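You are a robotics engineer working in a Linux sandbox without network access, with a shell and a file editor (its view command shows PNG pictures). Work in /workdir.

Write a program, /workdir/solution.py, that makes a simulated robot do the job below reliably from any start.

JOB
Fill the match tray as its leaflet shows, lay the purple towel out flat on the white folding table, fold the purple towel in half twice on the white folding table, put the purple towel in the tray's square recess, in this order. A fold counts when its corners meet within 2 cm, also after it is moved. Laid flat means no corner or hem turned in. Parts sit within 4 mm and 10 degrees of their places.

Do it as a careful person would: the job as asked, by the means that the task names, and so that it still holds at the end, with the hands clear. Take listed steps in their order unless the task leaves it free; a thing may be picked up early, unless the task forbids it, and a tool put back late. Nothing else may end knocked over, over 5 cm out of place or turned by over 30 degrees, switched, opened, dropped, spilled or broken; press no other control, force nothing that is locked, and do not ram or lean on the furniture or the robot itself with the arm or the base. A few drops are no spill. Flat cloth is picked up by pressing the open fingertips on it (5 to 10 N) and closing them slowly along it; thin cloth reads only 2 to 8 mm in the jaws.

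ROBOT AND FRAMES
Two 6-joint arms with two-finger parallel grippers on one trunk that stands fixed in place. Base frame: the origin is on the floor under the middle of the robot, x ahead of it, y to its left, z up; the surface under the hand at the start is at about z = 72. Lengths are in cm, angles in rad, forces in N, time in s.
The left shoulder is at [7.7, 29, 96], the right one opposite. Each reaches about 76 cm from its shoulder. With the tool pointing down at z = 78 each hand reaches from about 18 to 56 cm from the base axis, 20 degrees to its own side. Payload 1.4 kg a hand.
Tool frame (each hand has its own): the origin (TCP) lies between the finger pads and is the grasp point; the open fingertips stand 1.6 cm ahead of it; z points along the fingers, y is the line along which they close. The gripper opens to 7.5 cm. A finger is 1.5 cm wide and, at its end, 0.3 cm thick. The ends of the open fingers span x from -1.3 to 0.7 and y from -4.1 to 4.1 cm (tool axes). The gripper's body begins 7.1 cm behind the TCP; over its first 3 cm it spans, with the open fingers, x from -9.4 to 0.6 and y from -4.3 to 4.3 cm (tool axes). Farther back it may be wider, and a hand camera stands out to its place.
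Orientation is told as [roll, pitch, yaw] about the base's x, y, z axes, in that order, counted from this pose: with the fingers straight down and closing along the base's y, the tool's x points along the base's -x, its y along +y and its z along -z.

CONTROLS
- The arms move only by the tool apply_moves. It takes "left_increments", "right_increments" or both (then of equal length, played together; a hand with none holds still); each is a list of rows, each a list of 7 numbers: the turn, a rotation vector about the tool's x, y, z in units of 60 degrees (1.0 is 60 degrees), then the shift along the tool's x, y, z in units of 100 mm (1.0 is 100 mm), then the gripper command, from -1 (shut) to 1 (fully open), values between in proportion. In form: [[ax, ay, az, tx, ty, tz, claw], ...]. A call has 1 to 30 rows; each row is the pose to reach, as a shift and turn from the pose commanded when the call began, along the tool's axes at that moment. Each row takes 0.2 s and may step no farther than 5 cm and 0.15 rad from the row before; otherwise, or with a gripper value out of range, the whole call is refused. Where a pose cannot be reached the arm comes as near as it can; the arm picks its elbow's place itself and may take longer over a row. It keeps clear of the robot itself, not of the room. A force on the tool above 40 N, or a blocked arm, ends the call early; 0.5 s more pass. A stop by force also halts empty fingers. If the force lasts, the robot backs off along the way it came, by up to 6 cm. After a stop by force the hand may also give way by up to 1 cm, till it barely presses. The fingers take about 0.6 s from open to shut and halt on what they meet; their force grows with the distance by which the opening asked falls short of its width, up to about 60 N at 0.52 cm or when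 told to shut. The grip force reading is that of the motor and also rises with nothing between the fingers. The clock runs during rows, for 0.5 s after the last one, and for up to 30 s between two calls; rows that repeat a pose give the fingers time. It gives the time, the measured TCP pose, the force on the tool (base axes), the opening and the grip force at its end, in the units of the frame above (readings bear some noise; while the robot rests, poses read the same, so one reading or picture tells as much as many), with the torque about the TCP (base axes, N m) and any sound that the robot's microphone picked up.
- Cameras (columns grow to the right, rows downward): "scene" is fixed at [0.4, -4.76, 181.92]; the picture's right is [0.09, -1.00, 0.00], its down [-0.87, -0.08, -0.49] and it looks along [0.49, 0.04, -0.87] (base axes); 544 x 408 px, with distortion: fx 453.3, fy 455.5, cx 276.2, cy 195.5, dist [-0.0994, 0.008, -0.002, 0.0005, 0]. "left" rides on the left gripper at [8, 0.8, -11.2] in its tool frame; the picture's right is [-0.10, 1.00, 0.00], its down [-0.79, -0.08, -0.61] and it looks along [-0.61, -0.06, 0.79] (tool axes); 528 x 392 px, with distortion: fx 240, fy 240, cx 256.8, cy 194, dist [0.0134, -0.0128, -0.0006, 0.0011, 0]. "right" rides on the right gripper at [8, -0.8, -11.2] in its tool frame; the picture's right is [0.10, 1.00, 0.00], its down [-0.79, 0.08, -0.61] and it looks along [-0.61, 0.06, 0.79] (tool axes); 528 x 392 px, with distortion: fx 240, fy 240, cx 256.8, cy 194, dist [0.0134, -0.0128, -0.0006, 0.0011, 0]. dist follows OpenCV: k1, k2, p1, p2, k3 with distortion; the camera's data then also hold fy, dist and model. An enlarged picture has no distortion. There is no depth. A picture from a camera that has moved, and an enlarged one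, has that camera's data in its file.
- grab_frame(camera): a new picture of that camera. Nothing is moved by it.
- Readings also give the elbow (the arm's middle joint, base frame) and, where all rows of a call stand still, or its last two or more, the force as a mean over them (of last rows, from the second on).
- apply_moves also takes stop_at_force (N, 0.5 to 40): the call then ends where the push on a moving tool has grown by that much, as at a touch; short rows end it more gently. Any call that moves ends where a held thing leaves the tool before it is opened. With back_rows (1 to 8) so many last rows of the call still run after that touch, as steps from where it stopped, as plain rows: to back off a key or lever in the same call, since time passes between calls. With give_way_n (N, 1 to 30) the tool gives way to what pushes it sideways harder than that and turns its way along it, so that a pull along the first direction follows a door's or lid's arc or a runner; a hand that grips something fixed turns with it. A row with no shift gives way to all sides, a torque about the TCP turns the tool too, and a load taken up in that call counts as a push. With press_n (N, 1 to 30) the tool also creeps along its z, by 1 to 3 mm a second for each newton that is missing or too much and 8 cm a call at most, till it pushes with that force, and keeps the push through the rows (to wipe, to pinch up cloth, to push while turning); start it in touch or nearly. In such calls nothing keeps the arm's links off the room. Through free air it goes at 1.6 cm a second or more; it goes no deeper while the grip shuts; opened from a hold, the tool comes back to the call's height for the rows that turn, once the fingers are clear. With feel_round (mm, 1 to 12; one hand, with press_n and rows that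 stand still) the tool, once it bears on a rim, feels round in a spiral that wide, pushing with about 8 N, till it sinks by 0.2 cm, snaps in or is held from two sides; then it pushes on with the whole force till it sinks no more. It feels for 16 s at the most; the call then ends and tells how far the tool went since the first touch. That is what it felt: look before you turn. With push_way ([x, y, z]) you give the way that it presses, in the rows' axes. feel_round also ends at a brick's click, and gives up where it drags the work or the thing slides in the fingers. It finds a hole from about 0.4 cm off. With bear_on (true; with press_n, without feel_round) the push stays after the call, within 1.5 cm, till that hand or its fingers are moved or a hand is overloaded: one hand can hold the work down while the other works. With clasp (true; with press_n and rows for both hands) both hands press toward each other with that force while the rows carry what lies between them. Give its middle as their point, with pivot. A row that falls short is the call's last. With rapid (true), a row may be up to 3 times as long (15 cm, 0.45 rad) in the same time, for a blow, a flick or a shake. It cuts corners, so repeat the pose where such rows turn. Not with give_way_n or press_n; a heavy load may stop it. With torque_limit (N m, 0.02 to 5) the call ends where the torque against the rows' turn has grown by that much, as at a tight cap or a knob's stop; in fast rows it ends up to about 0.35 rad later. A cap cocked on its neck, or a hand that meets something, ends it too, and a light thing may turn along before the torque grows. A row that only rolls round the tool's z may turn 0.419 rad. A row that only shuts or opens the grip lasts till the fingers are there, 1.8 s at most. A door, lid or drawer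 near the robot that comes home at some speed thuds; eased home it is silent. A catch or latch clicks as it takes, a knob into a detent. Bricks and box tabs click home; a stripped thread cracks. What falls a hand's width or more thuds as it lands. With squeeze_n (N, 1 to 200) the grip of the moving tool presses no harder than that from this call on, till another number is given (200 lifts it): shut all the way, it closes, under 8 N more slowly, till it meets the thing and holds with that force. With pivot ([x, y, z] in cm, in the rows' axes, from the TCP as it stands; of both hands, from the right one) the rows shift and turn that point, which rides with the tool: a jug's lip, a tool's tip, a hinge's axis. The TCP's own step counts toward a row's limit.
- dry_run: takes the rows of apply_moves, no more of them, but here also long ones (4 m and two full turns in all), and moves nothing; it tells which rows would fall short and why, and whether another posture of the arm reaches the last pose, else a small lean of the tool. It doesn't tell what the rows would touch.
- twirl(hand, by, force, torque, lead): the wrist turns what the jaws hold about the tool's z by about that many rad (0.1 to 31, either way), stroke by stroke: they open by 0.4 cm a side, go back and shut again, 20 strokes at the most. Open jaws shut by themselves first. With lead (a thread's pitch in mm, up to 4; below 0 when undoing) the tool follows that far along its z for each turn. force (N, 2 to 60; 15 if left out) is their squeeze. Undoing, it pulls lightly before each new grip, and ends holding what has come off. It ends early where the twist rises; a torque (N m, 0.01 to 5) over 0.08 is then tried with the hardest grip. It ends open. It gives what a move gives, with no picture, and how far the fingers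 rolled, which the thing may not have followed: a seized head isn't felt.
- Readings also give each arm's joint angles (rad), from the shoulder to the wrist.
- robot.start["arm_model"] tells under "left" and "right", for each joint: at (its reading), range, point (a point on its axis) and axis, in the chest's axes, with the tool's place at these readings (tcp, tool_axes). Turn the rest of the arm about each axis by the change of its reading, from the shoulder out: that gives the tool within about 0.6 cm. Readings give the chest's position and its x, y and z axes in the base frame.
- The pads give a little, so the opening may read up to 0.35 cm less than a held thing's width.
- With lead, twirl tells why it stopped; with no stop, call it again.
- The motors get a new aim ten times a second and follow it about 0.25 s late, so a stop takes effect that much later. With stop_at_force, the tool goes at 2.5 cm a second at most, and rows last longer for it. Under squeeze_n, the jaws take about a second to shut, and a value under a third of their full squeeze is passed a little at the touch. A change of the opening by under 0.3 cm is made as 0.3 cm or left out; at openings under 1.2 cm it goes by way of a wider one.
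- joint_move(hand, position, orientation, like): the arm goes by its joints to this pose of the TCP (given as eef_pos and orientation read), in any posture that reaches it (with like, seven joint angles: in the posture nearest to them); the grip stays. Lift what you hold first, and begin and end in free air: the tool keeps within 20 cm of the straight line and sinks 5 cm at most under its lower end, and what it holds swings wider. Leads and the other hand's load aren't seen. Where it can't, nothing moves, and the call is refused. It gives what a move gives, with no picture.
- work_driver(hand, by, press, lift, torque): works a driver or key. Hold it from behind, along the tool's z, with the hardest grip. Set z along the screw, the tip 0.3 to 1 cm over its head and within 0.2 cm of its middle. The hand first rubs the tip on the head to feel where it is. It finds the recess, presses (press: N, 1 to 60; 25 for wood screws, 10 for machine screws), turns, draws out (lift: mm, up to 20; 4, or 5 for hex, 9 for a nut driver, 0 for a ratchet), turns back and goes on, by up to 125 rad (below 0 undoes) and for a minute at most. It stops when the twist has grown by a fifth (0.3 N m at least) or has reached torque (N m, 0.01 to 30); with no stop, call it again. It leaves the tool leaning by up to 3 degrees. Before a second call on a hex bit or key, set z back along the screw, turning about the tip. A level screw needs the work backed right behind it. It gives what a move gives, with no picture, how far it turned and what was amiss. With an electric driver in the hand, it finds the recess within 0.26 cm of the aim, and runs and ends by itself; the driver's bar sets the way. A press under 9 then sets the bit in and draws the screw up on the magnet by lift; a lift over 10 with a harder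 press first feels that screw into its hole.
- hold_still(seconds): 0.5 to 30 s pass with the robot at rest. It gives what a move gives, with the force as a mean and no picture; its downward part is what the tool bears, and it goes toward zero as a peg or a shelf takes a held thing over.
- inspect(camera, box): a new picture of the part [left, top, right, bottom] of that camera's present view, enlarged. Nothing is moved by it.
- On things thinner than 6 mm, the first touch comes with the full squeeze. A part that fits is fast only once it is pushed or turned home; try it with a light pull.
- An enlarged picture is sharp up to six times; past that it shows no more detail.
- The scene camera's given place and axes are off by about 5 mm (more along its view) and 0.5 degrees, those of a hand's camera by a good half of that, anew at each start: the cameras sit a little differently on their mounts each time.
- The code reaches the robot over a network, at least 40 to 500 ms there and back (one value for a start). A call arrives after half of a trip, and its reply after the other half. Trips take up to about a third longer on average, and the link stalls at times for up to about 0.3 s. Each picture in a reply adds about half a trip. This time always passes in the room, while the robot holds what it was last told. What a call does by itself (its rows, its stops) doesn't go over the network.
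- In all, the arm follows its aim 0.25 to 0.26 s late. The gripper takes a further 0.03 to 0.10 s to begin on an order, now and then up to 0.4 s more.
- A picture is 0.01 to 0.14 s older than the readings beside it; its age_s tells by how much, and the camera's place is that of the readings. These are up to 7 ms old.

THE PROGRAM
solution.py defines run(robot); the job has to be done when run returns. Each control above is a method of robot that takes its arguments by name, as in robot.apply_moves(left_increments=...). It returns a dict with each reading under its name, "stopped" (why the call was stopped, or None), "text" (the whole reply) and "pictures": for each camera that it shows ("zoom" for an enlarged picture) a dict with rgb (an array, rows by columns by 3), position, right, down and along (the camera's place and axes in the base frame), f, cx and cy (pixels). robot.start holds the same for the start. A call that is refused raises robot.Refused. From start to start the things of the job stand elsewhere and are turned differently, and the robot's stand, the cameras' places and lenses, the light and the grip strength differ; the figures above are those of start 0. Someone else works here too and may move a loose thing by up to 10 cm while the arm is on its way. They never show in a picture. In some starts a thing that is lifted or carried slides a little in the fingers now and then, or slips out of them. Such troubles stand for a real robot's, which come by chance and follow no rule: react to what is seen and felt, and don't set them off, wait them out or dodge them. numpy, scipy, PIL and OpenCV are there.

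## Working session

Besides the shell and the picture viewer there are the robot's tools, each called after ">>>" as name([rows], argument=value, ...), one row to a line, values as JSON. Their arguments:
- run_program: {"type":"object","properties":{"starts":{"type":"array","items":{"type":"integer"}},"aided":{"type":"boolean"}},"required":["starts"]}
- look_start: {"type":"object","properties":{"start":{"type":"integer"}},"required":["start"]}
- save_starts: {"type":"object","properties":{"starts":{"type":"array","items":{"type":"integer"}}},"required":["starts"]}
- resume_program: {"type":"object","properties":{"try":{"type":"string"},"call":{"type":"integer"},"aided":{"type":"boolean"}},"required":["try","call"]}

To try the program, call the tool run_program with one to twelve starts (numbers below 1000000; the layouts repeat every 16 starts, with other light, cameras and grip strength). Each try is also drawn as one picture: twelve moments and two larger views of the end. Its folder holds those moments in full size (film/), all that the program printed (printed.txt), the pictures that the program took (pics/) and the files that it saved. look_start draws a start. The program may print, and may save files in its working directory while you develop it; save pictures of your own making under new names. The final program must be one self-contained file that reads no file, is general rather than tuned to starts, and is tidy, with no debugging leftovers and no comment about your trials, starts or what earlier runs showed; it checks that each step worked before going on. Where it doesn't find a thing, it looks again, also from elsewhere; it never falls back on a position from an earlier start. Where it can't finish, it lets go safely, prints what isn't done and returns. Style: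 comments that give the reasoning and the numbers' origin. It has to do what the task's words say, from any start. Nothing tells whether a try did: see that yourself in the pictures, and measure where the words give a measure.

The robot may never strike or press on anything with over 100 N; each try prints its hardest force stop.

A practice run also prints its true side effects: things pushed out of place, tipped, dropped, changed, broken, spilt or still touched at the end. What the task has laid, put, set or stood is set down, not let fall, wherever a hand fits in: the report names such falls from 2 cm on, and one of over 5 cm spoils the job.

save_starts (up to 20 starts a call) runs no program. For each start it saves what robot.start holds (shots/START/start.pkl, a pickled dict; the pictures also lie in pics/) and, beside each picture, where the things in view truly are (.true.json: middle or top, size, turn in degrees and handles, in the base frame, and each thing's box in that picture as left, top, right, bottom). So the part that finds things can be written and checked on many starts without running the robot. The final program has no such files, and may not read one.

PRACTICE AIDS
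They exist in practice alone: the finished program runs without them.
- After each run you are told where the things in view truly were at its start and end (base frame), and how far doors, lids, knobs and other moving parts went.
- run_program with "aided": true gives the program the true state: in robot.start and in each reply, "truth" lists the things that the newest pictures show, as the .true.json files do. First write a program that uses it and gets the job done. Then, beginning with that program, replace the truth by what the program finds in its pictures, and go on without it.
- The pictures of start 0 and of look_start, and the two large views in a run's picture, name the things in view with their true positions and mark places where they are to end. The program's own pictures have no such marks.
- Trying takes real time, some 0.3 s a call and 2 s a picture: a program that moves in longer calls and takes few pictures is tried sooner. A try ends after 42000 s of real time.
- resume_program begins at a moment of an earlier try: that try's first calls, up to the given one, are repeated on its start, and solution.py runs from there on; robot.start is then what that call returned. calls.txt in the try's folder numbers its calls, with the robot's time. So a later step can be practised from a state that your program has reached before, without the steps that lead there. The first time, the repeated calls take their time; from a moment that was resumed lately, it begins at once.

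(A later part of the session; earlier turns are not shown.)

```bash
cd /workdir; cat src/30_tray.py | sed -n 1,360p
```

```text
# -------------------------------------------------------------------------------------------------- edge fitting

def search_edges(view, outline, reach, contrast):
    """Looks for a model's edges in a picture, up to reach (cm) across each of them.

    outline holds points, their tangents and the directions that lead out of the thing. contrast(inner, outer, deep)
    rates a step between two colours, given the pixels a little farther inside as well. Returns which points were
    found, their pixels and the edges' normals in the picture.
    """
    points, tangents, outward = outline
    pixels = view.project(points)
    normals = (view.project(points + 0.02 * tangents) - pixels)[:, ::-1] * [1, -1]
    normals *= np.sign(((view.project(points + 0.02 * outward) - pixels) * normals).sum(1, keepdims=True))
    normals /= np.maximum(np.linalg.norm(normals, axis=1, keepdims=True), 1e-9)
    span = max(reach * view.scale(points.mean(0)), 2.5)
    steps = np.linspace(-span, span, 2 * min(int(span * 3), 40) + 1)
    line = pixels[:, None] + normals[:, None] * steps[None, :, None]
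    half = normals[:, None] * max(0.8, span / 30)
    strength = contrast(sample(view.smooth, line - half), sample(view.smooth, line + half), line - 3 * half)
    strength *= view.shows(line) & (sample(view.hidden, line) == 0)
    best = np.clip(strength.argmax(1), 1, len(steps) - 2)
    a, b, c = (strength[np.arange(len(points)), best + k] for k in (-1, 0, 1))
    found = (b > 0.04) & (b >= np.maximum(a, c)) & (np.minimum(a, c) > 0) & (sample(view.hidden, pixels) == 0)
    shift = steps[best] + (steps[1] - steps[0]) * (c - a) / (2 * np.maximum(2 * b - a - c, 1e-6))
    return found, pixels + normals * shift[:, None], normals


def fit_edges(model, guess, spread, reaches, contrast):
    """Fits model(x) -> (view, outline) to the picture's edges; spread tells how far x may be from its guess.

    Returns x, and the share of the outline's points in sight that lie on an edge.
    """
    x = guess = np.array(guess, float)
    for reach in reaches:
        view, outline = model(x)
        found, pixels, normals = search_edges(view, outline, reach, contrast)
        scale = view.scale(outline[0].mean(0))
        grain = max(0.5, 0.015 * scale)     # how well one edge point is known, in pixels

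        def misfit(x):
            view, outline = model(x)
            return np.r_[((view.project(outline[0]) - pixels) * normals).sum(1)[found] / grain, (x - guess) / spread]

        def loss(z):
            # Edge points that are far off are outliers and lose their weight; the guess keeps its pull.
            k = np.r_[np.full(found.sum(), max(1.0, reach * scale / 6 / grain) ** 2), np.full(len(x), 1e6)]
            return np.array([k * np.log1p(z / k), 1 / (1 + z / k), np.zeros(len(z))])

        result = least_squares(misfit, x, loss=loss, x_scale=spread, max_nfev=12)
        x = result.x
    view, outline = model(x)
    pixels = view.project(outline[0])
    in_sight = (view.shows(pixels) & (sample(view.hidden, pixels) == 0)).sum()
    return x, (abs(result.fun[:-len(x)]) < 2.5).sum() / max(in_sight, min(0.3 * len(pixels), 36))


def ring(centre, radius, count):
    """The outline of a level circle."""
    outward = np.array([toward(2 * math.pi * (i + 0.5) / count) for i in range(count)])
    return np.array([centre + radius * outward, np.cross(UP, outward), outward])


def oblong(centre, half, step, yaw=0.0):
    """The outline of a level rectangle, without its very corners."""
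    sides = []
    for i in range(4):
        out, along = toward(yaw + i * math.pi / 2), toward(yaw + (i + 1) * math.pi / 2)
        length = half[1 - i % 2]
        shares = np.linspace(-1, 1, max(4, round(2 * length / step))) * (length - min(0.4, 0.25 * length))
        sides += [[centre + half[i % 2] * out + share * along, along, out] for share in shares]
    return np.array(sides).transpose(1, 0, 2)


# ----------------------------------------------------------------------------------------------------- the tray
# In the tray's own axes u runs along it toward the pockets and v to the left. The measures were taken from enlarged
# pictures. Each hole is (u, v, radius or half width, square or not), named after what the leaflet puts in it.

TRAY_HALF, TRAY_TOP, TRAY_FLOOR = (16.8, 10.6), TABLE + 1.8, TABLE + 0.4
RECESS_U, RECESS_HALF = -6.5, (9.5, 9.8)
HOLES = {'white ball': (6.8, 7.0, 2.2, False), 'red ball': (6.8, 0.0, 2.2, False),
         'yellow ball': (6.8, -7.0, 2.2, False), 'blue chalk': (13.8, 8.5, 1.3, True),
         'green chalk': (13.8, 4.1, 1.3, True), 'timer': (13.8, -0.2, 1.3, False), 'pick': (13.8, -4.1, 0.9, False),
         'shaper': (13.8, -8.3, 1.5, False)}


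def tray_outline():
    """All edges of the tray's top in its own axes, and which of them are the outer ones."""
    inner = [oblong(at((RECESS_U, 0), TRAY_TOP), RECESS_HALF, 0.7)]
    for u, v, size, square in HOLES.values():
        centre = at((u, v), TRAY_TOP)
        inner.append(oblong(centre, (size, size), 0.4) if square else ring(centre, size, 24))
    inner = np.concatenate(inner, 1) * np.array([1, 1, -1])[:, None, None]
    edges = np.concatenate([inner, oblong(at((0, 0), TRAY_TOP), TRAY_HALF, 0.7)], 1)
    return edges, np.arange(edges.shape[1]) >= inner.shape[1]


def woodiness(view):
    return view.tint(24, 13, 0.33, 0.16)


def purple(view):
    return view.tint(282, 30, 0.17, 0.1)


class Tray:
    EDGES, OUTER = tray_outline()

    def __init__(self, x, y, yaw):
        self.centre, self.yaw, self.axes = np.array([x, y, 0.0]), yaw, rot([0, 0, yaw])

    def point(self, u, v, z=TRAY_TOP):
        return self.centre + self.axes @ [u, v, z]

    def local(self, points):
        return (np.asarray(points) - self.centre) @ self.axes

    def corners(self):
        return np.array([self.point(i * TRAY_HALF[0], j * TRAY_HALF[1]) for i in (-1, 1) for j in (-1, 1)])

    @staticmethod
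    def spot(view, near=None):
        """The tray's rough pose, by laying its pattern of wood and felt over the picture at every turn; or None."""
        cell = 0.5
        chart = Chart(near.centre - 38, near.centre + 38, cell) if near else Chart((-10, -90), (110, 90), cell)
        seen = 1 - view.hidden.astype(np.float32)
        layers = [chart.draw(view, seen * layer, TRAY_TOP) for layer in (
            woodiness(view), view.tint(131, 24, 0.2, 0.1), ramp(view.hsv[..., 2], 0.5, 0.6) * (view.hsv[..., 1] < 0.15))]
        grid = Chart((-22, -22), (22.01, 22.01), cell).xy

        def match(yaw):
            u, v = np.moveaxis(grid @ rot([0, 0, yaw])[:2, :2], -1, 0)
            outside = np.maximum(abs(u) - TRAY_HALF[0], abs(v) - TRAY_HALF[1])
            felt = (abs(u - RECESS_U) < RECESS_HALF[0]) & (abs(v) < RECESS_HALF[1])
            for hole in HOLES.values():
                felt |= np.hypot(u - hole[0], v - hole[1]) < hole[2]
            body, rim = outside < 0, (outside > 0) & (outside < 2)
            wood = body & ~felt
            patterns = wood - 0.5 * felt - 0.5 * rim, 1.0 * felt - wood - 0.5 * rim, 0.3 * rim - body
            brown, green, white = (cv2.filter2D(layer, -1, np.float32(pattern) * cell ** 2, borderType=cv2.BORDER_CONSTANT)
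                                   for layer, pattern in zip(layers, patterns))
            # Green alone may be a shirt, so it counts only as far as there is wood with it.
            _, best, _, pixel = cv2.minMaxLoc(brown + np.minimum(green, 3 * brown) + white)
            return best, *chart.places(pixel), yaw

        best = max(map(match, near.yaw + np.arange(-5, 6) * 8 * DEG if near else np.arange(45) * 8 * DEG))
        best = max(map(match, best[3] + np.arange(-3, 4) * 1.5 * DEG))
        return Tray(*best[1:]) if best[0] > 150 else None      # the whole tray has 712 cm2

    def fit(self, view, turn, shift, reaches):
        """The view with its camera moved so that the tray, where it is taken to be, meets its edges in the picture.

        turn and shift tell how far the camera may be off. Also returns how much of the outline fits.
        """
        edges = self.EDGES @ self.axes.T
        edges[0] += self.centre
        # Where the tray's outer wall shows, its top edge is wood against wood.
        used = ~(self.OUTER & (((view.c - edges[0]) * edges[2]).sum(1) > -1))
        edges, outer, wood = edges[:, used], self.OUTER[used, None], view.tint(18, 26, 0.13, 0.1)    # glare pales it

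        def contrast(inner, beyond, deep):
            # Wood is redder than felt and shadow, and far less blue than the table.
            return np.where(outer, (beyond - inner)[..., 2], (inner - beyond)[..., 0]) * (sample(wood, deep) > 0.5)

        change, quality = fit_edges(lambda x: (view.moved(x), edges), np.zeros(6), np.repeat([turn, shift], 3),
                                    reaches, contrast)
        return view.moved(change), quality

    def as_seen(self, view, fitted):
        """Where the tray is if the camera is at view's place, given the view fitted to this tray."""
        turn = view.R @ fitted.R.T
        middle = view.c + turn @ (self.point(0, 0) - fitted.c)
        return Tray(middle[0], middle[1], heading(turn @ self.axes[:, 0]))


# -------------------------------------------------------------------------------------------------- calibration

APEX = np.array([0.68, 0.13, 1.53])     # the point of a fingertip that stands out in its hand's picture (y past the pad)
WIDE = (1.3, 0.9, 0.5, 0.3, 0.15)       # search reaches (cm) after a rough guess


def vantage(arm, target, yaw, tilt, distance, off_axis=17 * DEG):
    """The tool pose that shows a point from that far away; by default where the fingers leave the picture free."""
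    R = attitude(yaw, tilt)
    return target - R @ (distance * np.array([-math.sin(off_axis), 0, math.cos(off_axis)]) + arm.eye), R


def bare_table(*views, towel_too=False):
    """A chart of the table, and on it how far (cm) each place is from anything that is not plain, white table.

    With towel_too, the towel and its shadow count as table.
    """
    chart, bare = Chart((10, -70), (75, 80), 0.5), False
    for view in views:
        white = (view.hsv[..., 2] > 0.55) & (view.hsv[..., 1] < 0.2) & (view.hidden == 0)
        bare |= chart.draw(view, white.astype(np.float32), TABLE) > 0.6
        if towel_too:
            bare |= cv2.dilate(chart.draw(view, purple(view), TABLE), np.ones((7, 7), np.uint8)) > 0.5
    return chart, cv2.distanceTransform(np.pad(bare, 1).astype(np.uint8), cv2.DIST_L2, 5)[1:-1, 1:-1] * chart.cell


def fingertips(rig, arm):
    """Where the two open fingertips are in their hand's picture; None unless both stand against something plain."""
    p, R, _ = arm.pose
    apexes = [APEX * [1, sign, 1] + [0, sign * arm.gap / 2, 0] for sign in (-1, 1)]
    view = arm.camera(np.zeros(3), np.eye(3), rig.look(arm, [p + R @ apex for apex in apexes], 1.6))
    value, pixels = view.hsv[..., 2], []
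    grid = np.stack(np.meshgrid(*map(np.arange, view.size)), -1)
    for apex in apexes:
        expected, scale = view.project(apex), view.scale(apex)
        ahead = unit(view.project(apex + [0.05, 0, 0.1]) - expected)
        near = np.linalg.norm(grid - expected, axis=-1) < 1.4 * scale
        dark, bright = np.percentile(value[near], [4, 60])
        finger = (near & (value < (dark + bright) / 2)).astype(np.uint8)
        contours = cv2.findContours(finger, cv2.RETR_EXTERNAL, cv2.CHAIN_APPROX_NONE)[0]
        if bright - dark < 0.2 or not contours:
            return None
        contour = max(contours, key=cv2.contourArea)[:, 0].astype(float)
        reach = contour @ ahead
        tip = contour[reach > reach.max() - 0.06 * scale].mean(0)
        tip += ahead * (reach.max() + 0.5 - tip @ ahead)
        # A true tip is a wedge of about 100 degrees with nothing else dark around it.
        around = np.linalg.norm(grid - tip, axis=-1) < 0.5 * scale
        if norm(tip - expected) > 1.1 * scale or not 0.23 < finger[around].mean() < 0.34:
            return None
        pixels.append(tip)
    # A shift of the camera moves both tips alike.
    apart = np.diff(pixels - view.project(apexes), axis=0)[0] / view.scale(apexes[0])
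    return (view, np.array(apexes), np.array(pixels)) if abs(apart[0]) < 0.55 and abs(apart[1]) < 0.2 else None


def measure_fingertips(rig, arm, chart, room):
    """Holds the open fingers over the barest stretches of table until their tips have been measured."""
    options = []
    for turn, reach, tilt in itertools.product(range(-70, 71, 10), range(34, 66, 4), (0, 20)):
        target = at(SHOULDER[arm.side] + reach * toward(turn * DEG), TABLE)
        p, R = vantage(arm, target, turn * DEG, tilt * DEG, 29 + tilt / 2, 30 * DEG)
        if arm.slack(p, R) > 0.1 and p[0] > 27:
            behind = [target + k * (8 + tilt / 8) * R[:, 1] for k in (-1, 1)]
            options.append((min(sample(room, chart.pixels(behind)).min(), 8) - 0.02 * reach, p, R))
    options.sort(key=lambda option: -option[0])
    for _, p, R in options[:12:3]:
        rig.go(arm, p, R, OPEN)
        tips = fingertips(rig, arm)
        if tips:
            return tips
    return None


def tray_postures(rig, arm, tray):
    """Safe tool poses that show the tray, near ones first, and as unlike each other as may be."""
    target = tray.point(2, 0)
    radial = heading(target - SHOULDER[arm.side])
    poses = []
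    for distance in 29, 36, 44, 52, 60:
        for turn, tilt in itertools.product((0, -25, 25, -55, 55), (0, 12, 24, 36, 45)):
            p, R = vantage(arm, target, radial + turn * DEG, tilt * DEG, distance)
            if (85 < p[2] < 99 and arm.slack(p, R) > 0.12 and (p + R @ arm.eye)[2] > 93 and p[0] > 24
                    and tray.local(p)[0] < 12):
                poses.append((p, R))
        if len(poses) >= 10:
            break
    postures = np.array([arm.joints(*pose)[0] * [2, 2, 2, 1, 1, 0.6] for pose in poses])
    order = [0] if poses else []
    while len(order) < min(len(poses), 7):
        order.append(int(np.linalg.norm(postures[:, None] - postures[order], axis=-1).min(1).argmax()))
    return [poses[i] for i in order]


def calibrate(rig):
    """Finds the joints' offsets, the three cameras' true places and the tray, all from pictures of the tray.

    The readings are off by up to 6 degrees, but nearly all of that is one constant for each joint.
    """
    left, right = rig.arms.values()
    tray = Tray.spot(rig.look())
    rig.park(left, right, clear=tray and tray.corners())
    overview = rig.look()
    tray = (Tray.spot(overview) or tray or search_with_hand(rig, right, Tray.spot)
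            or search_with_hand(rig, left, Tray.spot))
    if tray is None:
        raise Trouble('the tray was not found')
    scene = rig.look(None, tray.corners(), 4.0)
    fitted, scene_quality = tray.fit(scene, 0.01, 0.7, WIDE)
    if scene_quality > 0.4:
        tray = tray.as_seen(scene, fitted)
    tips, sights = {}, []
    for arm in left, right:
        tips[arm] = measure_fingertips(rig, arm, *bare_table(overview))
        count = 0
        for p, R in tray_postures(rig, arm, tray):
            rig.go(arm, p, R)
            view = rig.look(arm, tray.corners(), 4.0)
            rough = Tray.spot(view, tray)
            if rough:
                fitted, quality = rough.fit(view, 0.08, 2.0, WIDE)
                if quality > 0.5:
                    sights.append((arm, arm.read, rough.local(fitted.c), rough.axes.T @ fitted.R))
                    count += 1
            if count == 3:
                break
        if count < 2:
            raise Trouble(f'the {arm.side} camera could not measure the tray')
    tray = adjust(rig, tray, sights, tips)
    fitted, quality = tray.fit(scene, 0.01, 0.7, WIDE)
    if quality > 0.4:
        rig.scene.c, rig.scene.R = fitted.c, fitted.R
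    return tray


def adjust(rig, tray, sights, tips):
    """Solves for the tray's pose and, for each arm, its joint offsets, its camera's place and the TCP's error."""
    arms = list(rig.arms.values())
    first = np.array([*tray.centre[:2], tray.yaw] + [0.0] * 30)
    # How far each may be off, as the task describes them: degrees at the wrist, yet only millimetres at the TCP.
    spread = np.array([0.9, 0.9, 0.009] + 2 * ([0.01] + [0.02] * 2 + [0.035] * 3 + [0.3] * 3 + [0.005] * 3 + [0.25] * 3))

    def unpack(x):
        copies = {arm: copy.copy(arm) for arm in arms}
        for (arm, other), own in zip(copies.items(), x[3:].reshape(2, 15)):
            other.offset, other.eye, other.eye_axes = own[:6], arm.eye + own[6:9], rot(own[9:12]) @ arm.eye_axes
            other.shift = own[12:] + forward(arm.side, arm.first_read)[0] - forward(arm.side, arm.first_read + own[:6])[0]
        return Tray(*x[:3]), copies

    def misfit(x):
        tray, copies = unpack(x)
        errors = []
        for arm, read, place, axes in sights:
            p, R = copies[arm].pose_at(read)
            eye, eye_axes = p + R @ copies[arm].eye, R @ copies[arm].eye_axes
            sight = (TRAY_TOP * UP - place) @ axes
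            # The joints' play leaves 1.2 mm and 0.25 degrees unexplained; a far, slanting view tells less.
            far = max(1.0, (norm(sight) / 30) ** 2)
            errors += [(eye + eye_axes @ sight - tray.point(0, 0)) / (0.12 + 0.002 * norm(sight) * far),
                       rotvec(tray.axes @ axes @ eye_axes.T) / (0.0045 * far)]
        for arm in arms:
            if tips[arm]:
                view, apexes, pixels = tips[arm]
                view = copies[arm].camera(np.zeros(3), np.eye(3), view)
                errors.append((view.project(apexes) - pixels).ravel() / view.scale(apexes[0]) / 0.015)
        errors = np.concatenate(errors)
        return np.r_[(x - first) / spread, errors / (1 + (errors / 3) ** 2) ** 0.25]     # outliers count for less

    tray, copies = unpack(least_squares(misfit, first, x_scale=spread).x)
    for arm, other in copies.items():
        arm.offset, arm.shift, arm.eye, arm.eye_axes = other.offset, other.shift, other.eye, other.eye_axes
    return tray


def search_with_hand(rig, arm, find):
    """Sweeps a hand's camera over the table until find(view) gives something."""
    result = None
    for turn in 0, 35, 70:
        yaw = (turn - 10) * DEG * (-1 if arm.side == 'left' else 1)
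        rig.go(arm, at(SHOULDER[arm.side] + 38 * toward(yaw), 97.0), attitude(yaw, 15 * DEG))
        result = find(rig.look(arm))
        if result:
            break
    return result
```

```bash
cd /workdir; cat src/40_parts.py
```

```text
# ---------------------------------------------------------------------------------------------- seeing the parts
# In the leaflet's order. Each part has its half width, its height, its colour (hue, spread, least saturation) and the
# prisms that make its outline: half width, lower and upper end, and whether it bears that colour. The prisms were
# fitted to enlarged pictures, so they allow for the rounded rims.

BALL = 3.075
CHALK = [(1.10, 2.4, 2.68, True), (1.18, 0.03, 2.35, False)]
KINDS = {
    'white ball': (BALL, 2 * BALL, None, []),
    'red ball': (BALL, 2 * BALL, (2, 13, 0.5), []),
    'yellow ball': (BALL, 2 * BALL, (43, 12, 0.33), []),
    'blue chalk': (1.2, 2.7, (209, 18, 0.3), CHALK),
    'green chalk': (1.2, 2.7, (141, 20, 0.28), CHALK),
    'timer': (1.2, 5.0, (24, 10, 0.36), [(1.19, 4.5, 4.97, True), (1.19, 0.03, 0.5, True)]),
    'pick': (0.8, 4.2, (2, 13, 0.36), [(0.79, 3.0, 4.1, True), (0.78, 0.05, 2.9, False)]),
    'shaper': (1.4, 3.0, (43, 12, 0.28), [(1.39, 0.05, 2.92, True)]),
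}


def hull_mask(view, points, margin=0.0):
    """The part of a picture that a convex body with these points covers, with a margin in cm."""
    mask = np.zeros(view.rgb.shape[:2], np.uint8)
    if ((points - view.c) @ view.R[:, 2]).max() > 1:
        hull = cv2.convexHull(np.clip(view.project(points), -9000, 9000).round().astype(np.int32))
        cv2.fillConvexPoly(mask, hull, 1)
        if margin:
            cv2.polylines(mask, [hull], True, 1, int(min(2 * margin * view.scale(points.mean(0)), 200)) + 1)
    return mask


def hull_area(pixels):
    """The area and the middle of the convex hull of some pixels."""
    m = cv2.moments(cv2.convexHull(np.reshape(pixels, (-1, 2)).astype(np.float32)))
    return m['m00'], np.array([m['m10'], m['m01']]) / max(m['m00'], 1e-9)


class Part:
    """A part and what is known of it: its middle and its own axes (z is its upward axis), or None for both."""

    def __init__(self, name):
        self.name = name
        self.half, self.height, self.colour, self.prisms = KINDS[name]
        self.ball, self.square = not self.prisms, HOLES[name][3]
        self.centre = self.axes = None
        self.likeness, self.refuted = 0.0, []
        self.seated = False

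    def seat(self, tray):
        """Where its middle belongs. A ball rests on the rim of its hole, the rest on the tray's floor."""
        u, v, size, _ = HOLES[self.name]
        return tray.point(u, v, TRAY_TOP + math.sqrt(BALL ** 2 - size ** 2) if self.ball else TRAY_FLOOR + self.height / 2)

    def tint(self, view):
        if not self.colour:
            return (ramp(view.hsv[..., 1], 0.4, 0.32) * ramp(view.hsv[..., 2], 0.3, 0.4)).astype(np.float32)
        tint = view.tint(*self.colour, 0.12)
        if self.name == 'shaper':   # its top is a dark disc in a brass ring that may glare, so its patches are filled in
            for blob in cv2.findContours((tint > 0.3).astype(np.uint8), cv2.RETR_EXTERNAL, cv2.CHAIN_APPROX_SIMPLE)[0]:
                if cv2.contourArea(blob) > 0.25 * hull_area(blob)[0]:
                    cv2.fillConvexPoly(tint, cv2.convexHull(blob), 1.0)
        return tint

    def outline(self, eye):
        """The outline in the part's own axes as seen from the point eye, and which of its points are coloured."""
        if self.ball:
            way, share = unit(eye), BALL / norm(eye)
            across = unit(np.cross(way, [0.1, 1.0, 0.2]))
            edges = ring(np.zeros(3), BALL * math.sqrt(1 - share ** 2), 48) @ np.array([across, np.cross(way, across), way])
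            edges[0] += way * BALL * share
            return edges, np.ones(48, bool)
        pieces, coloured = [], []
        for half, low, high, tinted in self.prisms:
            low, high = low - self.height / 2, high - self.height / 2
            rim = oblong(np.zeros(3), (half, half), 0.25) if self.square else ring(np.zeros(3), half, 36)
            near = ((eye - rim[0]) * rim[2]).sum(1) > 0
            # On the near side the outline follows the lower rim, on the far side the upper one.
            rim[0, :, 2] = np.where(near == (eye[2] > high), low, high)
            own = [rim if tinted else rim[:, near]]
            if self.square:
                radius = half * math.sqrt(2) - 0.05
                sides = sorted((toward((i + 0.5) * math.pi / 2) for i in range(4)),
                               key=lambda side: wrap(heading(eye - radius * side) - heading(eye)))[::3]
            else:
                spread = math.acos(min(1.0, half / max(norm(eye[:2]), 1e-6)))
                sides, radius = [toward(heading(eye) + k * spread) for k in (-1, 1)], half
            if norm(eye[:2]) > 3 * half:
                own += [np.array([[at(radius * side, z)], [UP], [side]])
                        for side in sides for z in np.arange(low + 0.2, high - 0.15, 0.2)]
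            pieces += own
            coloured += [tinted] * sum(piece.shape[1] for piece in own)
        return np.concatenate(pieces, 1), np.array(coloured)

    def contour(self, view, centre, axes, coloured_only=False):
        """Points on its outline when it lies so."""
        edges, coloured = self.outline((view.c - centre) @ axes)
        return centre + edges[0][coloured | (not coloured_only)] @ axes.T

    def fit(self, view, centre, axes, shift, turn, reaches):
        """Fits the outline to a picture, given how far the guess may be off in shift and turn (3 numbers each).

        Returns the middle, the axes and how much of the outline fits.
        """
        tint = self.tint(view)
        if self.name in ('red ball', 'yellow ball', 'shaper'):   # a glossy rim mirrors the table and loses its colour
            tint = cv2.dilate(tint, np.ones((2 * round(0.3 * view.scale(centre)) + 1,) * 2, np.uint8))
        x = np.zeros(6)
        spread = np.maximum(np.r_[shift, turn], 1e-4)
        # The plain body is hard to tell from shadows, so it joins in only for the last, short search.
        for stage in reaches[:-1], reaches[-1:]:
            edges, coloured = self.outline((view.c - centre - x[:3]) @ rot(x[3:]) @ axes)
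            if len(stage) > 1:
                edges, coloured = edges[:, coloured], coloured[coloured]

            def model(change):
                moved = edges @ (rot(change[3:]) @ axes).T
                moved[0] += centre + change[:3]
                return view, moved

            def contrast(inner, outer, deep):
                step = np.linalg.norm(inner - outer, axis=-1)
                if not self.colour:
                    return 3 * step * (sample(tint, deep) > 0.5)
                paler = np.linalg.norm(outer / (outer.sum(-1, keepdims=True) + 0.1)
                                       - inner / (inner.sum(-1, keepdims=True) + 0.1), axis=-1)
                return np.where(coloured[:, None], (step + 2 * paler) / 3 * (sample(tint, deep) > 0.4), step)

            x, quality = fit_edges(model, x, spread, stage, contrast)
        return centre + x[:3], rot(x[3:]) @ axes, quality

    def sightings(self, view, blocked):
        """Where a picture may show the part standing on the table: a list of (likeness, middle, yaw)."""
        if not self.colour:
            return self.pale_sightings(view, blocked)
        mask = ((self.tint(view) > 0.5) & (blocked == 0)).astype(np.uint8)
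        mask = cv2.morphologyEx(mask, cv2.MORPH_CLOSE, np.ones((3, 3), np.uint8))
        found = []
        for blob in cv2.findContours(mask, cv2.RETR_EXTERNAL, cv2.CHAIN_APPROX_NONE)[0]:
            area, middle = hull_area(blob)
            if area < 8 or view.rays(middle)[2] > -0.3:
                continue
            level = TABLE + self.height / 2
            centre, yaw = view.on_plane(middle, level), 0.0
            if self.square:
                top = view.on_plane(blob[:, 0], TABLE + self.height)[:, :2]
                yaw = cv2.minAreaRect(top.astype(np.float32))[2] * DEG
            for _ in range(2):
                expected, own = hull_area(view.project(self.contour(view, centre, rot([0, 0, yaw]), True)))
                centre = centre + view.on_plane(middle, level) - view.on_plane(own, level)
            shape = hull_mask(view, self.contour(view, centre, rot([0, 0, yaw]), True))
            covered = cv2.fillConvexPoly(np.zeros_like(shape), cv2.convexHull(blob), 1)
            found.append(((shape & covered).sum() / max((shape | covered).sum(), 1), centre, yaw))
        return found

    def pale_sightings(self, view, blocked):
        """The white ball has no colour to go by, so every place is tried for a round, faint edge with white inside."""
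        corners = view.on_plane([(0, 0), (view.size[0], 0), view.size, (0, view.size[1])], TABLE + BALL)
        chart = Chart(np.maximum(corners.min(0)[:2], (10, -75)), np.minimum(corners.max(0)[:2], (75, 75)), 0.3)
        centres = np.c_[chart.xy.reshape(-1, 2), np.full(chart.xy[..., 0].size, TABLE + BALL)]
        pale = self.tint(view) * (blocked == 0)
        centres = centres[sample(pale, view.project(centres)) > 0.5]
        if not len(centres):
            return []
        ways = (centres - view.c) / np.linalg.norm(centres - view.c, axis=1, keepdims=True)
        across = np.cross(ways, view.R[:, 1])
        across /= np.linalg.norm(across, axis=1, keepdims=True)
        middle = view.project(centres)
        axes = [view.project(centres + BALL * d) - view.project(centres - BALL * d) for d in (across, np.cross(ways, across))]
        blur, logs = max(0.8, 0.12 * view.scale(np.median(centres, 0))), np.log(view.rgb + 0.1)
        detail = cv2.GaussianBlur(logs, (0, 0), blur) - cv2.GaussianBlur(logs, (0, 0), 3 * blur)    # no soft shadows
        gy, gx = np.gradient(detail, axis=(0, 1))
        # The edge's direction at twice its angle, so that it is the same for a light ball and a dark one.
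        grain = np.dstack([(gx * gx - gy * gy).sum(-1), (2 * gx * gy).sum(-1)])
        grain /= (gx * gx + gy * gy).sum(-1, keepdims=True) + np.float32(0.003 / blur) ** 2
        score, inside = np.zeros(len(centres)), np.zeros(len(centres))
        for angle in np.arange(32) * math.pi / 16:
            spoke = (axes[0] * math.cos(angle) + axes[1] * math.sin(angle)) / 2
            tx, ty = (axes[1] * math.cos(angle) - axes[0] * math.sin(angle)).T
            a, b = sample(grain, middle + spoke).T
            agreement = (a * (ty * ty - tx * tx) - 2 * b * tx * ty) / (tx * tx + ty * ty)
            score += agreement * abs(agreement) / 32
            inside += (sample(pale, middle + 0.7 * spoke) + sample(pale, middle + 0.25 * spoke)) / 64
        score *= ramp(inside, 0.6, 0.9)
        found = []
        for _ in range(3):
            best, place = score.max(), centres[score.argmax()]
            score[np.linalg.norm(centres - place, axis=1) < BALL] = 0
            if best > 0.3:
                centre, _, quality = self.fit(view, place, np.eye(3), [0.5, 0.5, 0.3], [0, 0, 0], (0.5, 0.3, 0.15))
                found.append(((best + quality) / 2, centre, 0.0))
        return found
```

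```bash
cd /workdir; cat src/50_fill.py
```

```text
# ------------------------------------------------------------------------------------- what stands on the table

# The robot's own shelf, measured in side views, and the 7 mm that the robot keeps from it.
SHELF = np.array([[-9.0, -46.0, 80.8], [16.7, 46.0, 88.9]])
LEAFLET = 28.0      # the leaflet's foot lies this far along the tray from its middle, and it leans away from there


@functools.cache
def gripper_points(arm, opening):
    """Points all over the outside of the fingers, the gripper's body, the wrist and the camera, in the tool's axes."""
    points = []
    for z in np.arange(TIP, FINGER[-1, 0], -0.75):
        low, high, thick = (np.interp(-z, -FINGER[:, 0], FINGER[:, i]) for i in (1, 2, 3))
        points += [(x, sign * (opening / 2 + y), z) for x in np.linspace(low, high, 2 + int((high - low) / 1.5))
                   for y in (0, thick) for sign in (-1, 1)]
    points += itertools.product(np.linspace(-9.4, 0.7, 5), np.linspace(-5, 5, 5), (-6.5, -9.0))
    points += [(-4.4 + 3.6 * d[0], 3.6 * d[1], z) for d in ring(np.zeros(3), 1, 8)[0] for z in (-12, -16, -20)]
    points += [(x, 0, -11.8) for x in (1, 3, 5)]
    points += itertools.product((7.2, 10.4), np.sign(arm.eye[1]) * 0.8 + np.array([-1.6, 1.6]), (-10.5, -13.7))
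    return np.array(points)


def outside_box(points, low, high):
    return np.linalg.norm(np.maximum(np.maximum(low - points, points - high), 0), axis=-1)


class Table:
    """The tray, the parts and the towel, as last seen."""

    def __init__(self, rig, tray):
        self.rig, self.tray, self.first_tray = rig, tray, tray
        self.parts = [Part(name) for name in KINDS]
        self.towel = np.zeros((0, 2))
        self.chart = self.room = None

    def holds(self, place):
        """Whether a place is in front of the robot and of the leaflet, and within either arm's reach."""
        return (place[0] > 12 and self.first_tray.local(place)[0] < LEAFLET
                and min(norm((place - shoulder)[:2]) for shoulder in SHOULDER.values()) < 72)

    def covered(self, view, parts, margin=0.25):
        """Where the robot or one of these parts covers a picture."""
        mask = view.hidden.copy()
        for part in parts:
            if part.centre is not None:
                mask |= hull_mask(view, part.contour(view, part.centre, part.axes), margin)
        return mask

    def note(self, view):
        """Takes in where a picture shows the parts that are not in the tray yet."""
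        corners = self.tray.corners()
        tray = hull_mask(view, np.r_[corners, corners - 1.8 * UP], 0.7)
        for part in sorted(self.parts, key=lambda part: not (part.ball and part.colour)):
            if part.seated:
                continue
            # A sliver of a ball has the colour of the pick or the shaper; wood and felt have those of three parts.
            others = [other for other in self.parts if other is not part and (other.seated or other.ball and other.colour)]
            blocked = self.covered(view, others, 0.5)
            if part.name in ('green chalk', 'timer', 'shaper'):
                blocked |= tray
            for likeness, centre, yaw in sorted(part.sightings(view, blocked), key=lambda seen: -seen[0]):
                if likeness > 0.45 and self.holds(centre) and all(norm(centre - no) > 1.5 for no in part.refuted):
                    same = part.centre is not None and norm(centre - part.centre) < 3
                    if likeness > min(part.likeness - 0.1 * same, 0.7):
                        part.centre, part.axes, part.likeness = centre, rot([0, 0, yaw]), likeness
                    break

    def overview(self):
        """Parks the arms and takes in the table from the scene camera, with the towel and the bare ground."""
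        rig = self.rig
        area = np.array([self.tray.point(u, v, TABLE) for u in (-20, LEAFLET) for v in (10, 52)])
        rig.park(*rig.arms.values(), clear=area)
        whole = rig.look()
        self.chart, self.room = bare_table(whole)
        self.towel = self.chart.xy[::3, ::3][self.chart.draw(whole, purple(whole), TABLE + 1.5)[::3, ::3] > 0.5]
        self.note(rig.look(None, area, 2.0))
        return whole

    def search(self, wanted):
        """Looks from one place after another until all the wanted parts have been seen clearly."""
        def found():
            return all(part.likeness > 0.6 for part in wanted)

        whole = self.overview()
        if not found():
            self.note(whole)
        for u, v in (-9, 25), (10, 25), (-9, 43), (12, 43), (-5, 0), (10, 0), (0, 62):
            views = self.views_of(self.tray.point(u, v, TABLE))
            while not found() and (view := next(views, None)):
                self.note(view)

    @staticmethod
    def lookout(arm, target, distance):
        """The pose, as upright as the arm allows, from which a hand's camera shows a place; or None."""
        poses = (vantage(arm, target, heading(target - SHOULDER[arm.side]) + turn * DEG, tilt * DEG, distance)
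                 for turn in (0, 30, -30) for tilt in (0, 8, 15, 25, 35))
        return next(((p, R) for p, R in poses if arm.slack(p, R) > 0.1 and p[0] > 22 and p[2] > 84
                     and (p + R @ arm.eye)[2] > 94), None)

    def views_of(self, target, distance=34, margin=None):
        """Yields a picture of a place from each hand that can get one, the nearer arm first."""
        for arm in sorted(self.rig.arms.values(), key=lambda arm: norm(target - SHOULDER[arm.side])):
            pose = self.lookout(arm, target, distance)
            if pose:
                self.rig.go(arm, *pose, OPEN)
                yield self.rig.look(arm, margin and [target], margin)

    def clearance(self, points, skip=None, ground=True):
        """How near some points come to the parts (but skip), the shelf, the leaflet and, with ground, tray and table."""
        u, v, z = self.first_tray.local(points).T
        gaps = [outside_box(points, *SHELF), np.maximum(LEAFLET + 0.6 * (z - TABLE) - u, abs(v - 10) - 24)]
        if ground:
            half = np.array([*TRAY_HALF, 0])
            gaps += [z - TABLE - 0.3, outside_box(self.tray.local(points), -half, half + TRAY_TOP * UP)]
        for part in self.parts:
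            if part is not skip and part.centre is not None:
                own = (points - part.centre) @ part.axes
                if part.ball:
                    gaps.append(np.linalg.norm(own, axis=1) - BALL)
                else:
                    beside = np.hypot(own[:, 0], own[:, 1]) - part.half * (1.3 if part.square else 1)
                    gaps.append(np.hypot(np.maximum(beside, 0), np.maximum(abs(own[:, 2]) - part.height / 2, 0)))
        return min(gap.min() for gap in gaps)

    def measure_tray(self, view, carried=(), reaches=(0.6, 0.35, 0.2, 0.12)):
        """Fits the tray in a hand's picture, leaving out what the parts hide. Returns the fitted view, or None."""
        view = copy.copy(view)
        view.hidden = self.covered(view, [part for part in self.parts if part.seated] + list(carried), 0.35)
        fitted, quality = self.tray.fit(view, 0.006, 0.4, reaches)
        return fitted if quality > 0.55 else None

    def update_tray(self, arm, carried=()):
        """Finds the tray again from above, also if it has been moved; the parts in it go along."""
        for attempt in range(3):
            view = self.rig.look(arm)
            fitted = self.measure_tray(view, carried, (1.0, 0.6, 0.35, 0.2))
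            tray = self.tray.as_seen(view, fitted) if fitted else Tray.spot(self.rig.look() if attempt else view, self.tray)
            if tray:
                self.tray = tray
                for part in self.parts:
                    if part.seated:
                        part.centre, part.axes = part.seat(tray), tray.axes
            if fitted:
                return
        raise Trouble('the tray could not be found again')


# ---------------------------------------------------------------------------------------------- filling the tray

TILTS = (-38, -30, -20, -10, 0, 8, 15, 22, 28, 34)    # degrees
LEAN = 14 * DEG     # a part goes into its pocket leaning so, which puts its low edge 4 to 8 mm ahead of the high one
SQUEEZE = 30.0      # N; some ten times a ball's weight, and gentle enough for the chalk's card box


def width_in(part, axes, R):
    """How wide a part is between the jaws."""
    return 2 * part.half * (abs(R[:, 1] @ axes[:, :2]).sum() if part.square else 1)


def jaws_for(part, axes, R):
    """The opening that takes a part in with 8 mm to spare on each side."""
    return min(OPEN, width_in(part, axes, R) + 1.6)


def hand_for(part, centre, R):
    """Where the TCP must be to hold an upright part or a ball with its middle there."""
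    if part.ball:
        return centre - R @ [-0.3, 0, 0.5]
    # The fingertips take the top 1.2 to 2.2 cm only, so that they stay above the tray when the part is down in it.
    depth = min(part.height - 2.05, 1.6)
    return centre + (part.height / 2 - depth) * UP - R @ [0, 0, 1.2]


def hover_for(part, R):
    """The step from a grasp up to where the hand waits and looks, with the fingertips 2 cm over the part."""
    return (6.5 if part.ball else 4.0) * way_up(R)


def best_lean(table, arm, part, seat, R, body):
    """The side toward which a held part can best lean as it enters its pocket, as (room, slack, direction).

    It leans along the jaws, where its place in the hand is least well known; chalk leans onto a corner.
    """
    options, foot = [], at(seat, TRAY_FLOOR)
    for turn in (45, -45, 135, -135) if part.square else (0, 180):
        low = toward(hand_yaw(R) + turn * DEG)
        lean, p = rot(LEAN * np.cross(UP, low)), hand_for(part, seat, R)
        options.append((table.clearance(at(seat, TRAY_TOP - 0.4) + (p + body @ R.T - foot) @ lean.T, part, False),
                        arm.slack(at(seat, TRAY_TOP) + lean @ (p - foot), lean @ R), low))
    return max(options, key=lambda option: min(option[0], 1.1, 6 * option[1] - 0.1) + 0.3 * R[:, 2] @ option[2])


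def attitudes(part, centre, axes, askew):
    """The hand's axes that could hold a part, as (extra cost, tilt, axes). With askew, chalk is taken by its edges too."""
    for turn, tilt in itertools.product(range(0, 360, 15), TILTS):
        R = attitude(heading(axes[:, 0]) + turn * DEG, tilt * DEG)
        if not part.square or turn % 90 == 0:
            yield 0.0, tilt, R
        elif askew:
            yield 1.5, tilt, R
        if part.ball and centre[0] < 26 and tilt in (-20, 0, 15, 28):
            for lean in 15, 27, 39:     # a ball near the shelf is also taken with the hand leaning out
                yield lean / 80, tilt, rot([0, lean * DEG, 0]) @ R


def stances(table, arm, part, centre, axes, seating=False, askew=False):
    """The ways in which an arm can hold a part at a place, as (cost, tilt, axes of the hand), the best first."""
    radial, result = heading(centre - SHOULDER[arm.side]), []
    for cost, tilt, R in attitudes(part, centre, axes, askew):
        p, hover = hand_for(part, centre, R), hover_for(part, R)
        slack = min(arm.slack(p, R), arm.slack(p + hover, R))
        if slack < 0.04:
            continue
        shape = gripper_points(arm, round(jaws_for(part, axes, R) - 0.7 * seating, 1))
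        body = p + shape @ R.T
        room = min(table.clearance(body, part, not seating), table.clearance(np.r_[body + hover / 2, body + hover], part))
        if seating and not part.ball:
            room, slack = map(min, (room, slack), best_lean(table, arm, part, centre, R, shape))
        if room < 0.25 or slack < 0.04:
            continue
        sight = np.linspace(centre, p + R @ arm.eye + (0 if seating else hover), 12)[2:]
        towel = np.linalg.norm(table.towel[:, None] - body[shape[:, 2] > 0, :2], axis=-1).min(initial=9)
        result.append((cost + 0.035 * abs(tilt - 10) + 0.08 * seating * max(0, tilt - 20) + 0.25 * abs(wrap(heading(-R[:, 0]) - radial))
                       + 4 * max(0, 0.3 - slack) + 2 * max(0, 1.1 - room) + 0.4 * max(0, 2.5 - towel)
                       + 0.6 * max(0, 1.3 - table.clearance(sight, part, False)), tilt, R))
    return sorted(result, key=lambda stance: stance[0])


def best_move(table, part, start, goal, seating):
    """The cheapest way to carry a part from start to goal, each (middle, axes).

    An upright part must keep its lean in the jaws, so the hand needs the same tilt at both ends.
    Returns (cost, arm, axes of the hand at the start, axes of the hand at the goal), or None.
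    """
    options = []
    for arm in table.rig.arms.values():
        puts = stances(table, arm, part, *goal, seating)
        takes = stances(table, arm, part, *start, askew=not seating) if puts else []
        for tilt in TILTS:
            take = next((stance for stance in takes if stance[1] == tilt), None)
            put = next((stance for stance in puts if part.ball or stance[1] == tilt), None)
            if take and put:
                options.append((take[0] + put[0], arm, take[2], put[2]))
    return min(options, key=lambda option: option[0], default=None)


def plan(table, part):
    """How to take a part to its seat, or else to a free place from which that can be done.

    Returns (cost, arm, axes of the hand at the start, axes of the hand at the goal, the free place or None), or None.
    """
    start, seat = (part.centre, part.axes), (part.seat(table.tray), table.tray.axes)
    direct = best_move(table, part, start, seat, True)
    options = [(*direct, None)] if direct else []
    if direct and (direct[0] < 3.5 or part.ball):
        return options[0]
    places = [at(xy, TABLE + part.height / 2) for xy in table.chart.xy[::6, ::6][table.room[::6, ::6] > 3.5]]
    places = [place for place in places if table.holds(place) and place[0] > 27 and table.tray.local(place)[1] > 15
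              and table.clearance(place[None], part, False) > 5]
    places.sort(key=lambda place: max(norm(place - seat[0]), norm(place - part.centre)) + place[0] / 2)
    for place in places[:24:4]:
        goal = place, rot([0, 0, heading(place - SHOULDER['right'])])
        first = best_move(table, part, start, goal, False)
        onward = first and best_move(table, part, goal, seat, True)
        if onward:
            options.append((first[0] + onward[0] + 1, *first[1:], place))
        if len(options) >= 3:
            break
    return min(options, key=lambda option: option[0], default=None)


def close_look(table, arm, part):
    """Measures a part twice from the hand that hovers over it. Returns whether it lies still, where it was expected."""
    def fit(view, guess):
        on_rest = 0.4 if part.ball else 0.005   # a ball may lie 7 mm higher, on its rest
        return part.fit(view, at(guess, TABLE + part.height / 2), part.axes, [1, 1, on_rest],
                        [0, 0, 0.3 * part.square], (0.9, 0.5, 0.25, 0.12))

    expected, part.likeness = part.centre, 0.0
    whole = table.rig.look(arm)
    table.note(whole)
    if norm((part.centre - expected)[:2]) > 1.8:
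        return False
    first = fit(whole, part.centre)[0]
    centre, axes, quality = fit(table.rig.look(arm, [first], part.height / 2 + 2.0), first)
    if quality < (0.25 if part.likeness > 0.45 else 0.5):
        part.refuted.append(expected)
        part.centre, part.likeness = None, 0.0
        return False
    part.centre, part.axes, part.likeness = centre, axes, 0.9
    return norm((centre - first)[:2]) < 0.8


def take_part(table, arm, part, R):
    """Picks a part up. Returns its pose in the tool's axes, or None if it has to be looked for again."""
    rig, hover, opening, before = table.rig, hover_for(part, R), jaws_for(part, part.axes, R), part.axes
    if rig.go(arm, hand_for(part, part.centre, R) + hover, R, opening) or not close_look(table, arm, part):
        return None
    if part.square:
        turn = wrap(heading(part.axes[:, 0]) - heading(before[:, 0]), math.pi / 2)
        if abs(turn) > 12 * DEG:
            return None
        R = rot([0, 0, turn]) @ R
    p = hand_for(part, part.centre, R)
    if rig.move({arm: arm.path((p + 0.7 * hover, R), (p, R), step=1.3, rows=2)}):
        return None
    rig.settle(arm, p, R)
    p, R, _ = arm.pose
    hold = (part.centre - p) @ R * [1, 0, 1], R.T @ part.axes
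    rig.grip({arm: 0.0}, 2, squeeze_n=SQUEEZE)
    if not holding(arm, part) or rig.move({arm: arm.path((p + 0.4 * hover, R), step=1.0)}) or not holding(arm, part):
        let_go(rig, arm, opening, hover)
        return None
    return hold


def holding(arm, part):
    """Whether the jaws are as far apart as the part is wide; the pads give by up to 3.5 mm."""
    return 2 * part.half - 0.5 < arm.gap < 2 * part.half * (1.42 if part.square else 1) + 0.3


def let_go(rig, arm, opening, step):
    rig.grip({arm: opening})
    p, R, _ = arm.pose
    rig.move({arm: arm.path((p + step, R), step=1.6)})
    rig.renew(arm)


def upright(part, hold, R, axes):
    """The tool's axes, turned a little so that the held part stands upright and, if square, square to these axes."""
    if part.ball:
        return R
    R = rot(np.cross(R @ hold[1][:, 2], UP)) @ R
    if part.square:
        R = rot([0, 0, wrap(heading(axes[:, 0]) - heading(R @ hold[1][:, 0]), math.pi / 2)]) @ R
    return R


def sight_seat(table, arm, part, hold):
    """Where a held part's pocket is, as this hand sees it in one enlarged picture: its mouth and its axes."""
    mouth = at(part.seat(table.tray), TRAY_TOP)
    p, R, _ = arm.pose
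    part.centre, part.axes = p + R @ hold[0], R @ hold[1]
    view = table.rig.look(arm, [mouth, part.centre], 5.0)
    fitted = table.measure_tray(view, [part]) or view
    # The part too was placed by where its ray met a level plane, so an error in the hand's height cancels.
    return view.on_plane(fitted.project(mouth), TRAY_TOP), view.R @ fitted.R.T @ table.tray.axes


def seat_ball(table, arm, part, hold, R):
    """Lowers a ball into its hole, where it has 2 cm of room and centres itself. Returns whether it got there."""
    p = part.seat(table.tray) - R @ hold[0]
    return not table.rig.move({arm: arm.path((p + 2 * UP, R), step=2.0) + glide((p + 2 * UP, R, 0), (p, R, 0), 0.5)})


def seat_in_pocket(table, arm, part, hold, R, miss):
    """Puts a held part into its pocket; miss (cm) shifts the first touch. Returns whether it reached the floor.

    A pocket is only 1 mm wider on each side, less than the joints' friction lets the arm aim. So the part leans, dips
    its low edge in well clear of the wall, is pushed against that wall, which lines it up, and is righted as it sinks.
    The pushes are 2 to 4 N: more than the joints' friction, less than what would slide the tray.
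    """
    rig = table.rig
    mouth, axes = at(part.seat(table.tray), TRAY_TOP), table.tray.axes
    low = best_lean(table, arm, part, part.seat(table.tray), R, gripper_points(arm, arm.gap + 0.9))[2]
    aside, foot = np.cross(UP, low), hold[0] - part.height / 2 * hold[1][:, 2]
    start = (miss[0] - 0.65) * low + miss[1] * aside

    def pose(place, lean):
        """The tool's pose with the middle of the part's foot at that place."""
        leaning = rot(lean * aside) @ upright(part, hold, R, axes)
        return place - leaning @ foot, leaning

    def where():
        return arm.pose[0] + arm.pose[1] @ foot

    def push(step, lean, *forces):
        """Moves the foot on by a step, if nothing holds it, with these forces (toward the low side, aside, down)."""
        goal = pose(where() + step, lean)
        rig.move({arm: arm.path(*[arm.pushing(*goal, np.array([low, aside, -UP]).T @ force) for force in forces],
                                step=0.6, rows=2)}, touching=True)
        return where()[2] - TRAY_TOP

    if rig.move({arm: arm.path(pose(mouth + start + 1.5 * UP, LEAN), step=1.6, rows=2)}):
        return False
    mouth, axes = sight_seat(table, arm, part, hold)
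    rig.move({arm: arm.path(pose(mouth + start + 0.8 * UP, LEAN), pose(mouth + start + 0.1 * UP, LEAN), step=0.4, rows=2)},
             touching=True)
    touch = push(-0.1 * UP, LEAN, (0, 0, 1.5))
    push(0.5 * low, LEAN, (1.0, 0, 2.5), (2.5, 0, 2.5))
    push(0.2 * low, LEAN, (2.5, 2, 2.5), (2.5, -2, 2.5), (2.5, 0, 2.5))
    height = push(-0.3 * UP, 0.0, (1.5, 0, 3))
    for _ in range(3):
        before = height
        if height > TRAY_FLOOR - TRAY_TOP + 0.15:
            height = push(-0.2 * UP, 0.0, (0, 2, 3.5), (-2, 0, 3.5), (0, -2, 3.5), (2, 0, 3.5), (0, 0, 4))
        if height > before - 0.15:
            break
    # The floor is 1.4 cm under the rim. A part that has slid in the jaws still shows that drop after its first touch.
    seated = height < -0.8 or height < touch - 1.05
    if seated:
        push(0 * UP, 0.0, (0, 0, 1))
    return seated


def check_seated(table, view, part):
    """Whether a picture shows a part in its seat. A pocket leaves no choice of place, so it only has to be still there."""
    part.centre, part.axes = part.seat(table.tray), table.tray.axes
    fitted = table.measure_tray(view, [part]) or view
    if part.ball:
        centre, _, quality = part.fit(fitted, part.centre, part.axes, [0.5, 0.5, 0.05], [0, 0, 0], (0.5, 0.3, 0.15))
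        part.seated = quality > 0.35 and norm((centre - part.centre)[:2]) < 0.6
    else:
        top = ring(at(part.centre, TRAY_FLOOR + part.height), 0.7 * part.half, 12)[0]
        part.seated = sample(part.tint(view), fitted.project(top)).mean() > 0.5
    return part.seated


def set_down(table, arm, part, hold, centre, R):
    """Stands a held part on the table."""
    rig = table.rig
    R = upright(part, hold, R, R @ hold[1])
    p = centre - R @ hold[0]
    rig.go(arm, p + 2 * UP, R)
    rig.move({arm: arm.path((p - 0.1 * UP, R), step=0.5)}, touching=True)
    part.centre, part.axes = arm.pose[0] + arm.pose[1] @ hold[0], rot([0, 0, heading(R @ hold[1][:, 0])])
    let_go(rig, arm, min(OPEN, arm.gap + 1.4), hover_for(part, R))


def fetch(table, part):
    """One attempt to bring a part nearer to its seat. Returns False if there is none to make."""
    for _ in range(2):
        if part.centre is None:
            table.search([part])
        if part.centre is None:
            part.refuted.clear()
    move = part.centre is not None and plan(table, part)
    if move:
        carry_part(table, part, *move[1:])
    return bool(move)


def carry_part(table, part, arm, R_take, R_put, place):
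    """Picks a part up and seats it or, given a place, stands it there. One that won't go in is put back."""
    rig = table.rig
    hold = take_part(table, arm, part, R_take)
    if hold is None:
        return
    if place is not None:
        set_down(table, arm, part, hold, place, R_put)
        return
    origin = part.centre
    for miss in (0, 0), (-0.5, 0.25), (0.45, -0.25), (0, 0):
        rig.go(arm, at(hand_for(part, part.seat(table.tray), R_put), 85.0), R_put)
        if not holding(arm, part):
            part.centre, part.likeness = None, 0.0
            return
        p, R, _ = arm.pose
        part.centre, part.axes = p + R @ hold[0], R @ hold[1]
        table.update_tray(arm, [part])
        if seat_ball(table, arm, part, hold, R_put) if part.ball else seat_in_pocket(table, arm, part, hold, R_put, miss):
            let_go(rig, arm, min(OPEN, arm.gap + 1.0), 1.2 * hover_for(part, R_put))
            seat = part.seat(table.tray)
            views = itertools.chain([rig.look(arm, [seat], 6.0)], table.views_of(seat, 30, 12))
            if not any(check_seated(table, view, part) for view in views):
                part.centre, part.likeness = None, 0.0
            return
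    set_down(table, arm, part, hold, origin, R_take)


def fill_tray(table):
    """Goes through the leaflet's steps. Within a step, a part that its neighbour shuts in waits for that neighbour."""
    table.search(table.parts)
    for step in table.parts[:3], table.parts[3:5], table.parts[5:]:
        for _ in range(5 * len(step)):
            if not any(fetch(table, part) for part in step if not part.seated):
                break
        for part in step:
            if not part.seated:
                raise Trouble(f'the {part.name} is not in its place')
```

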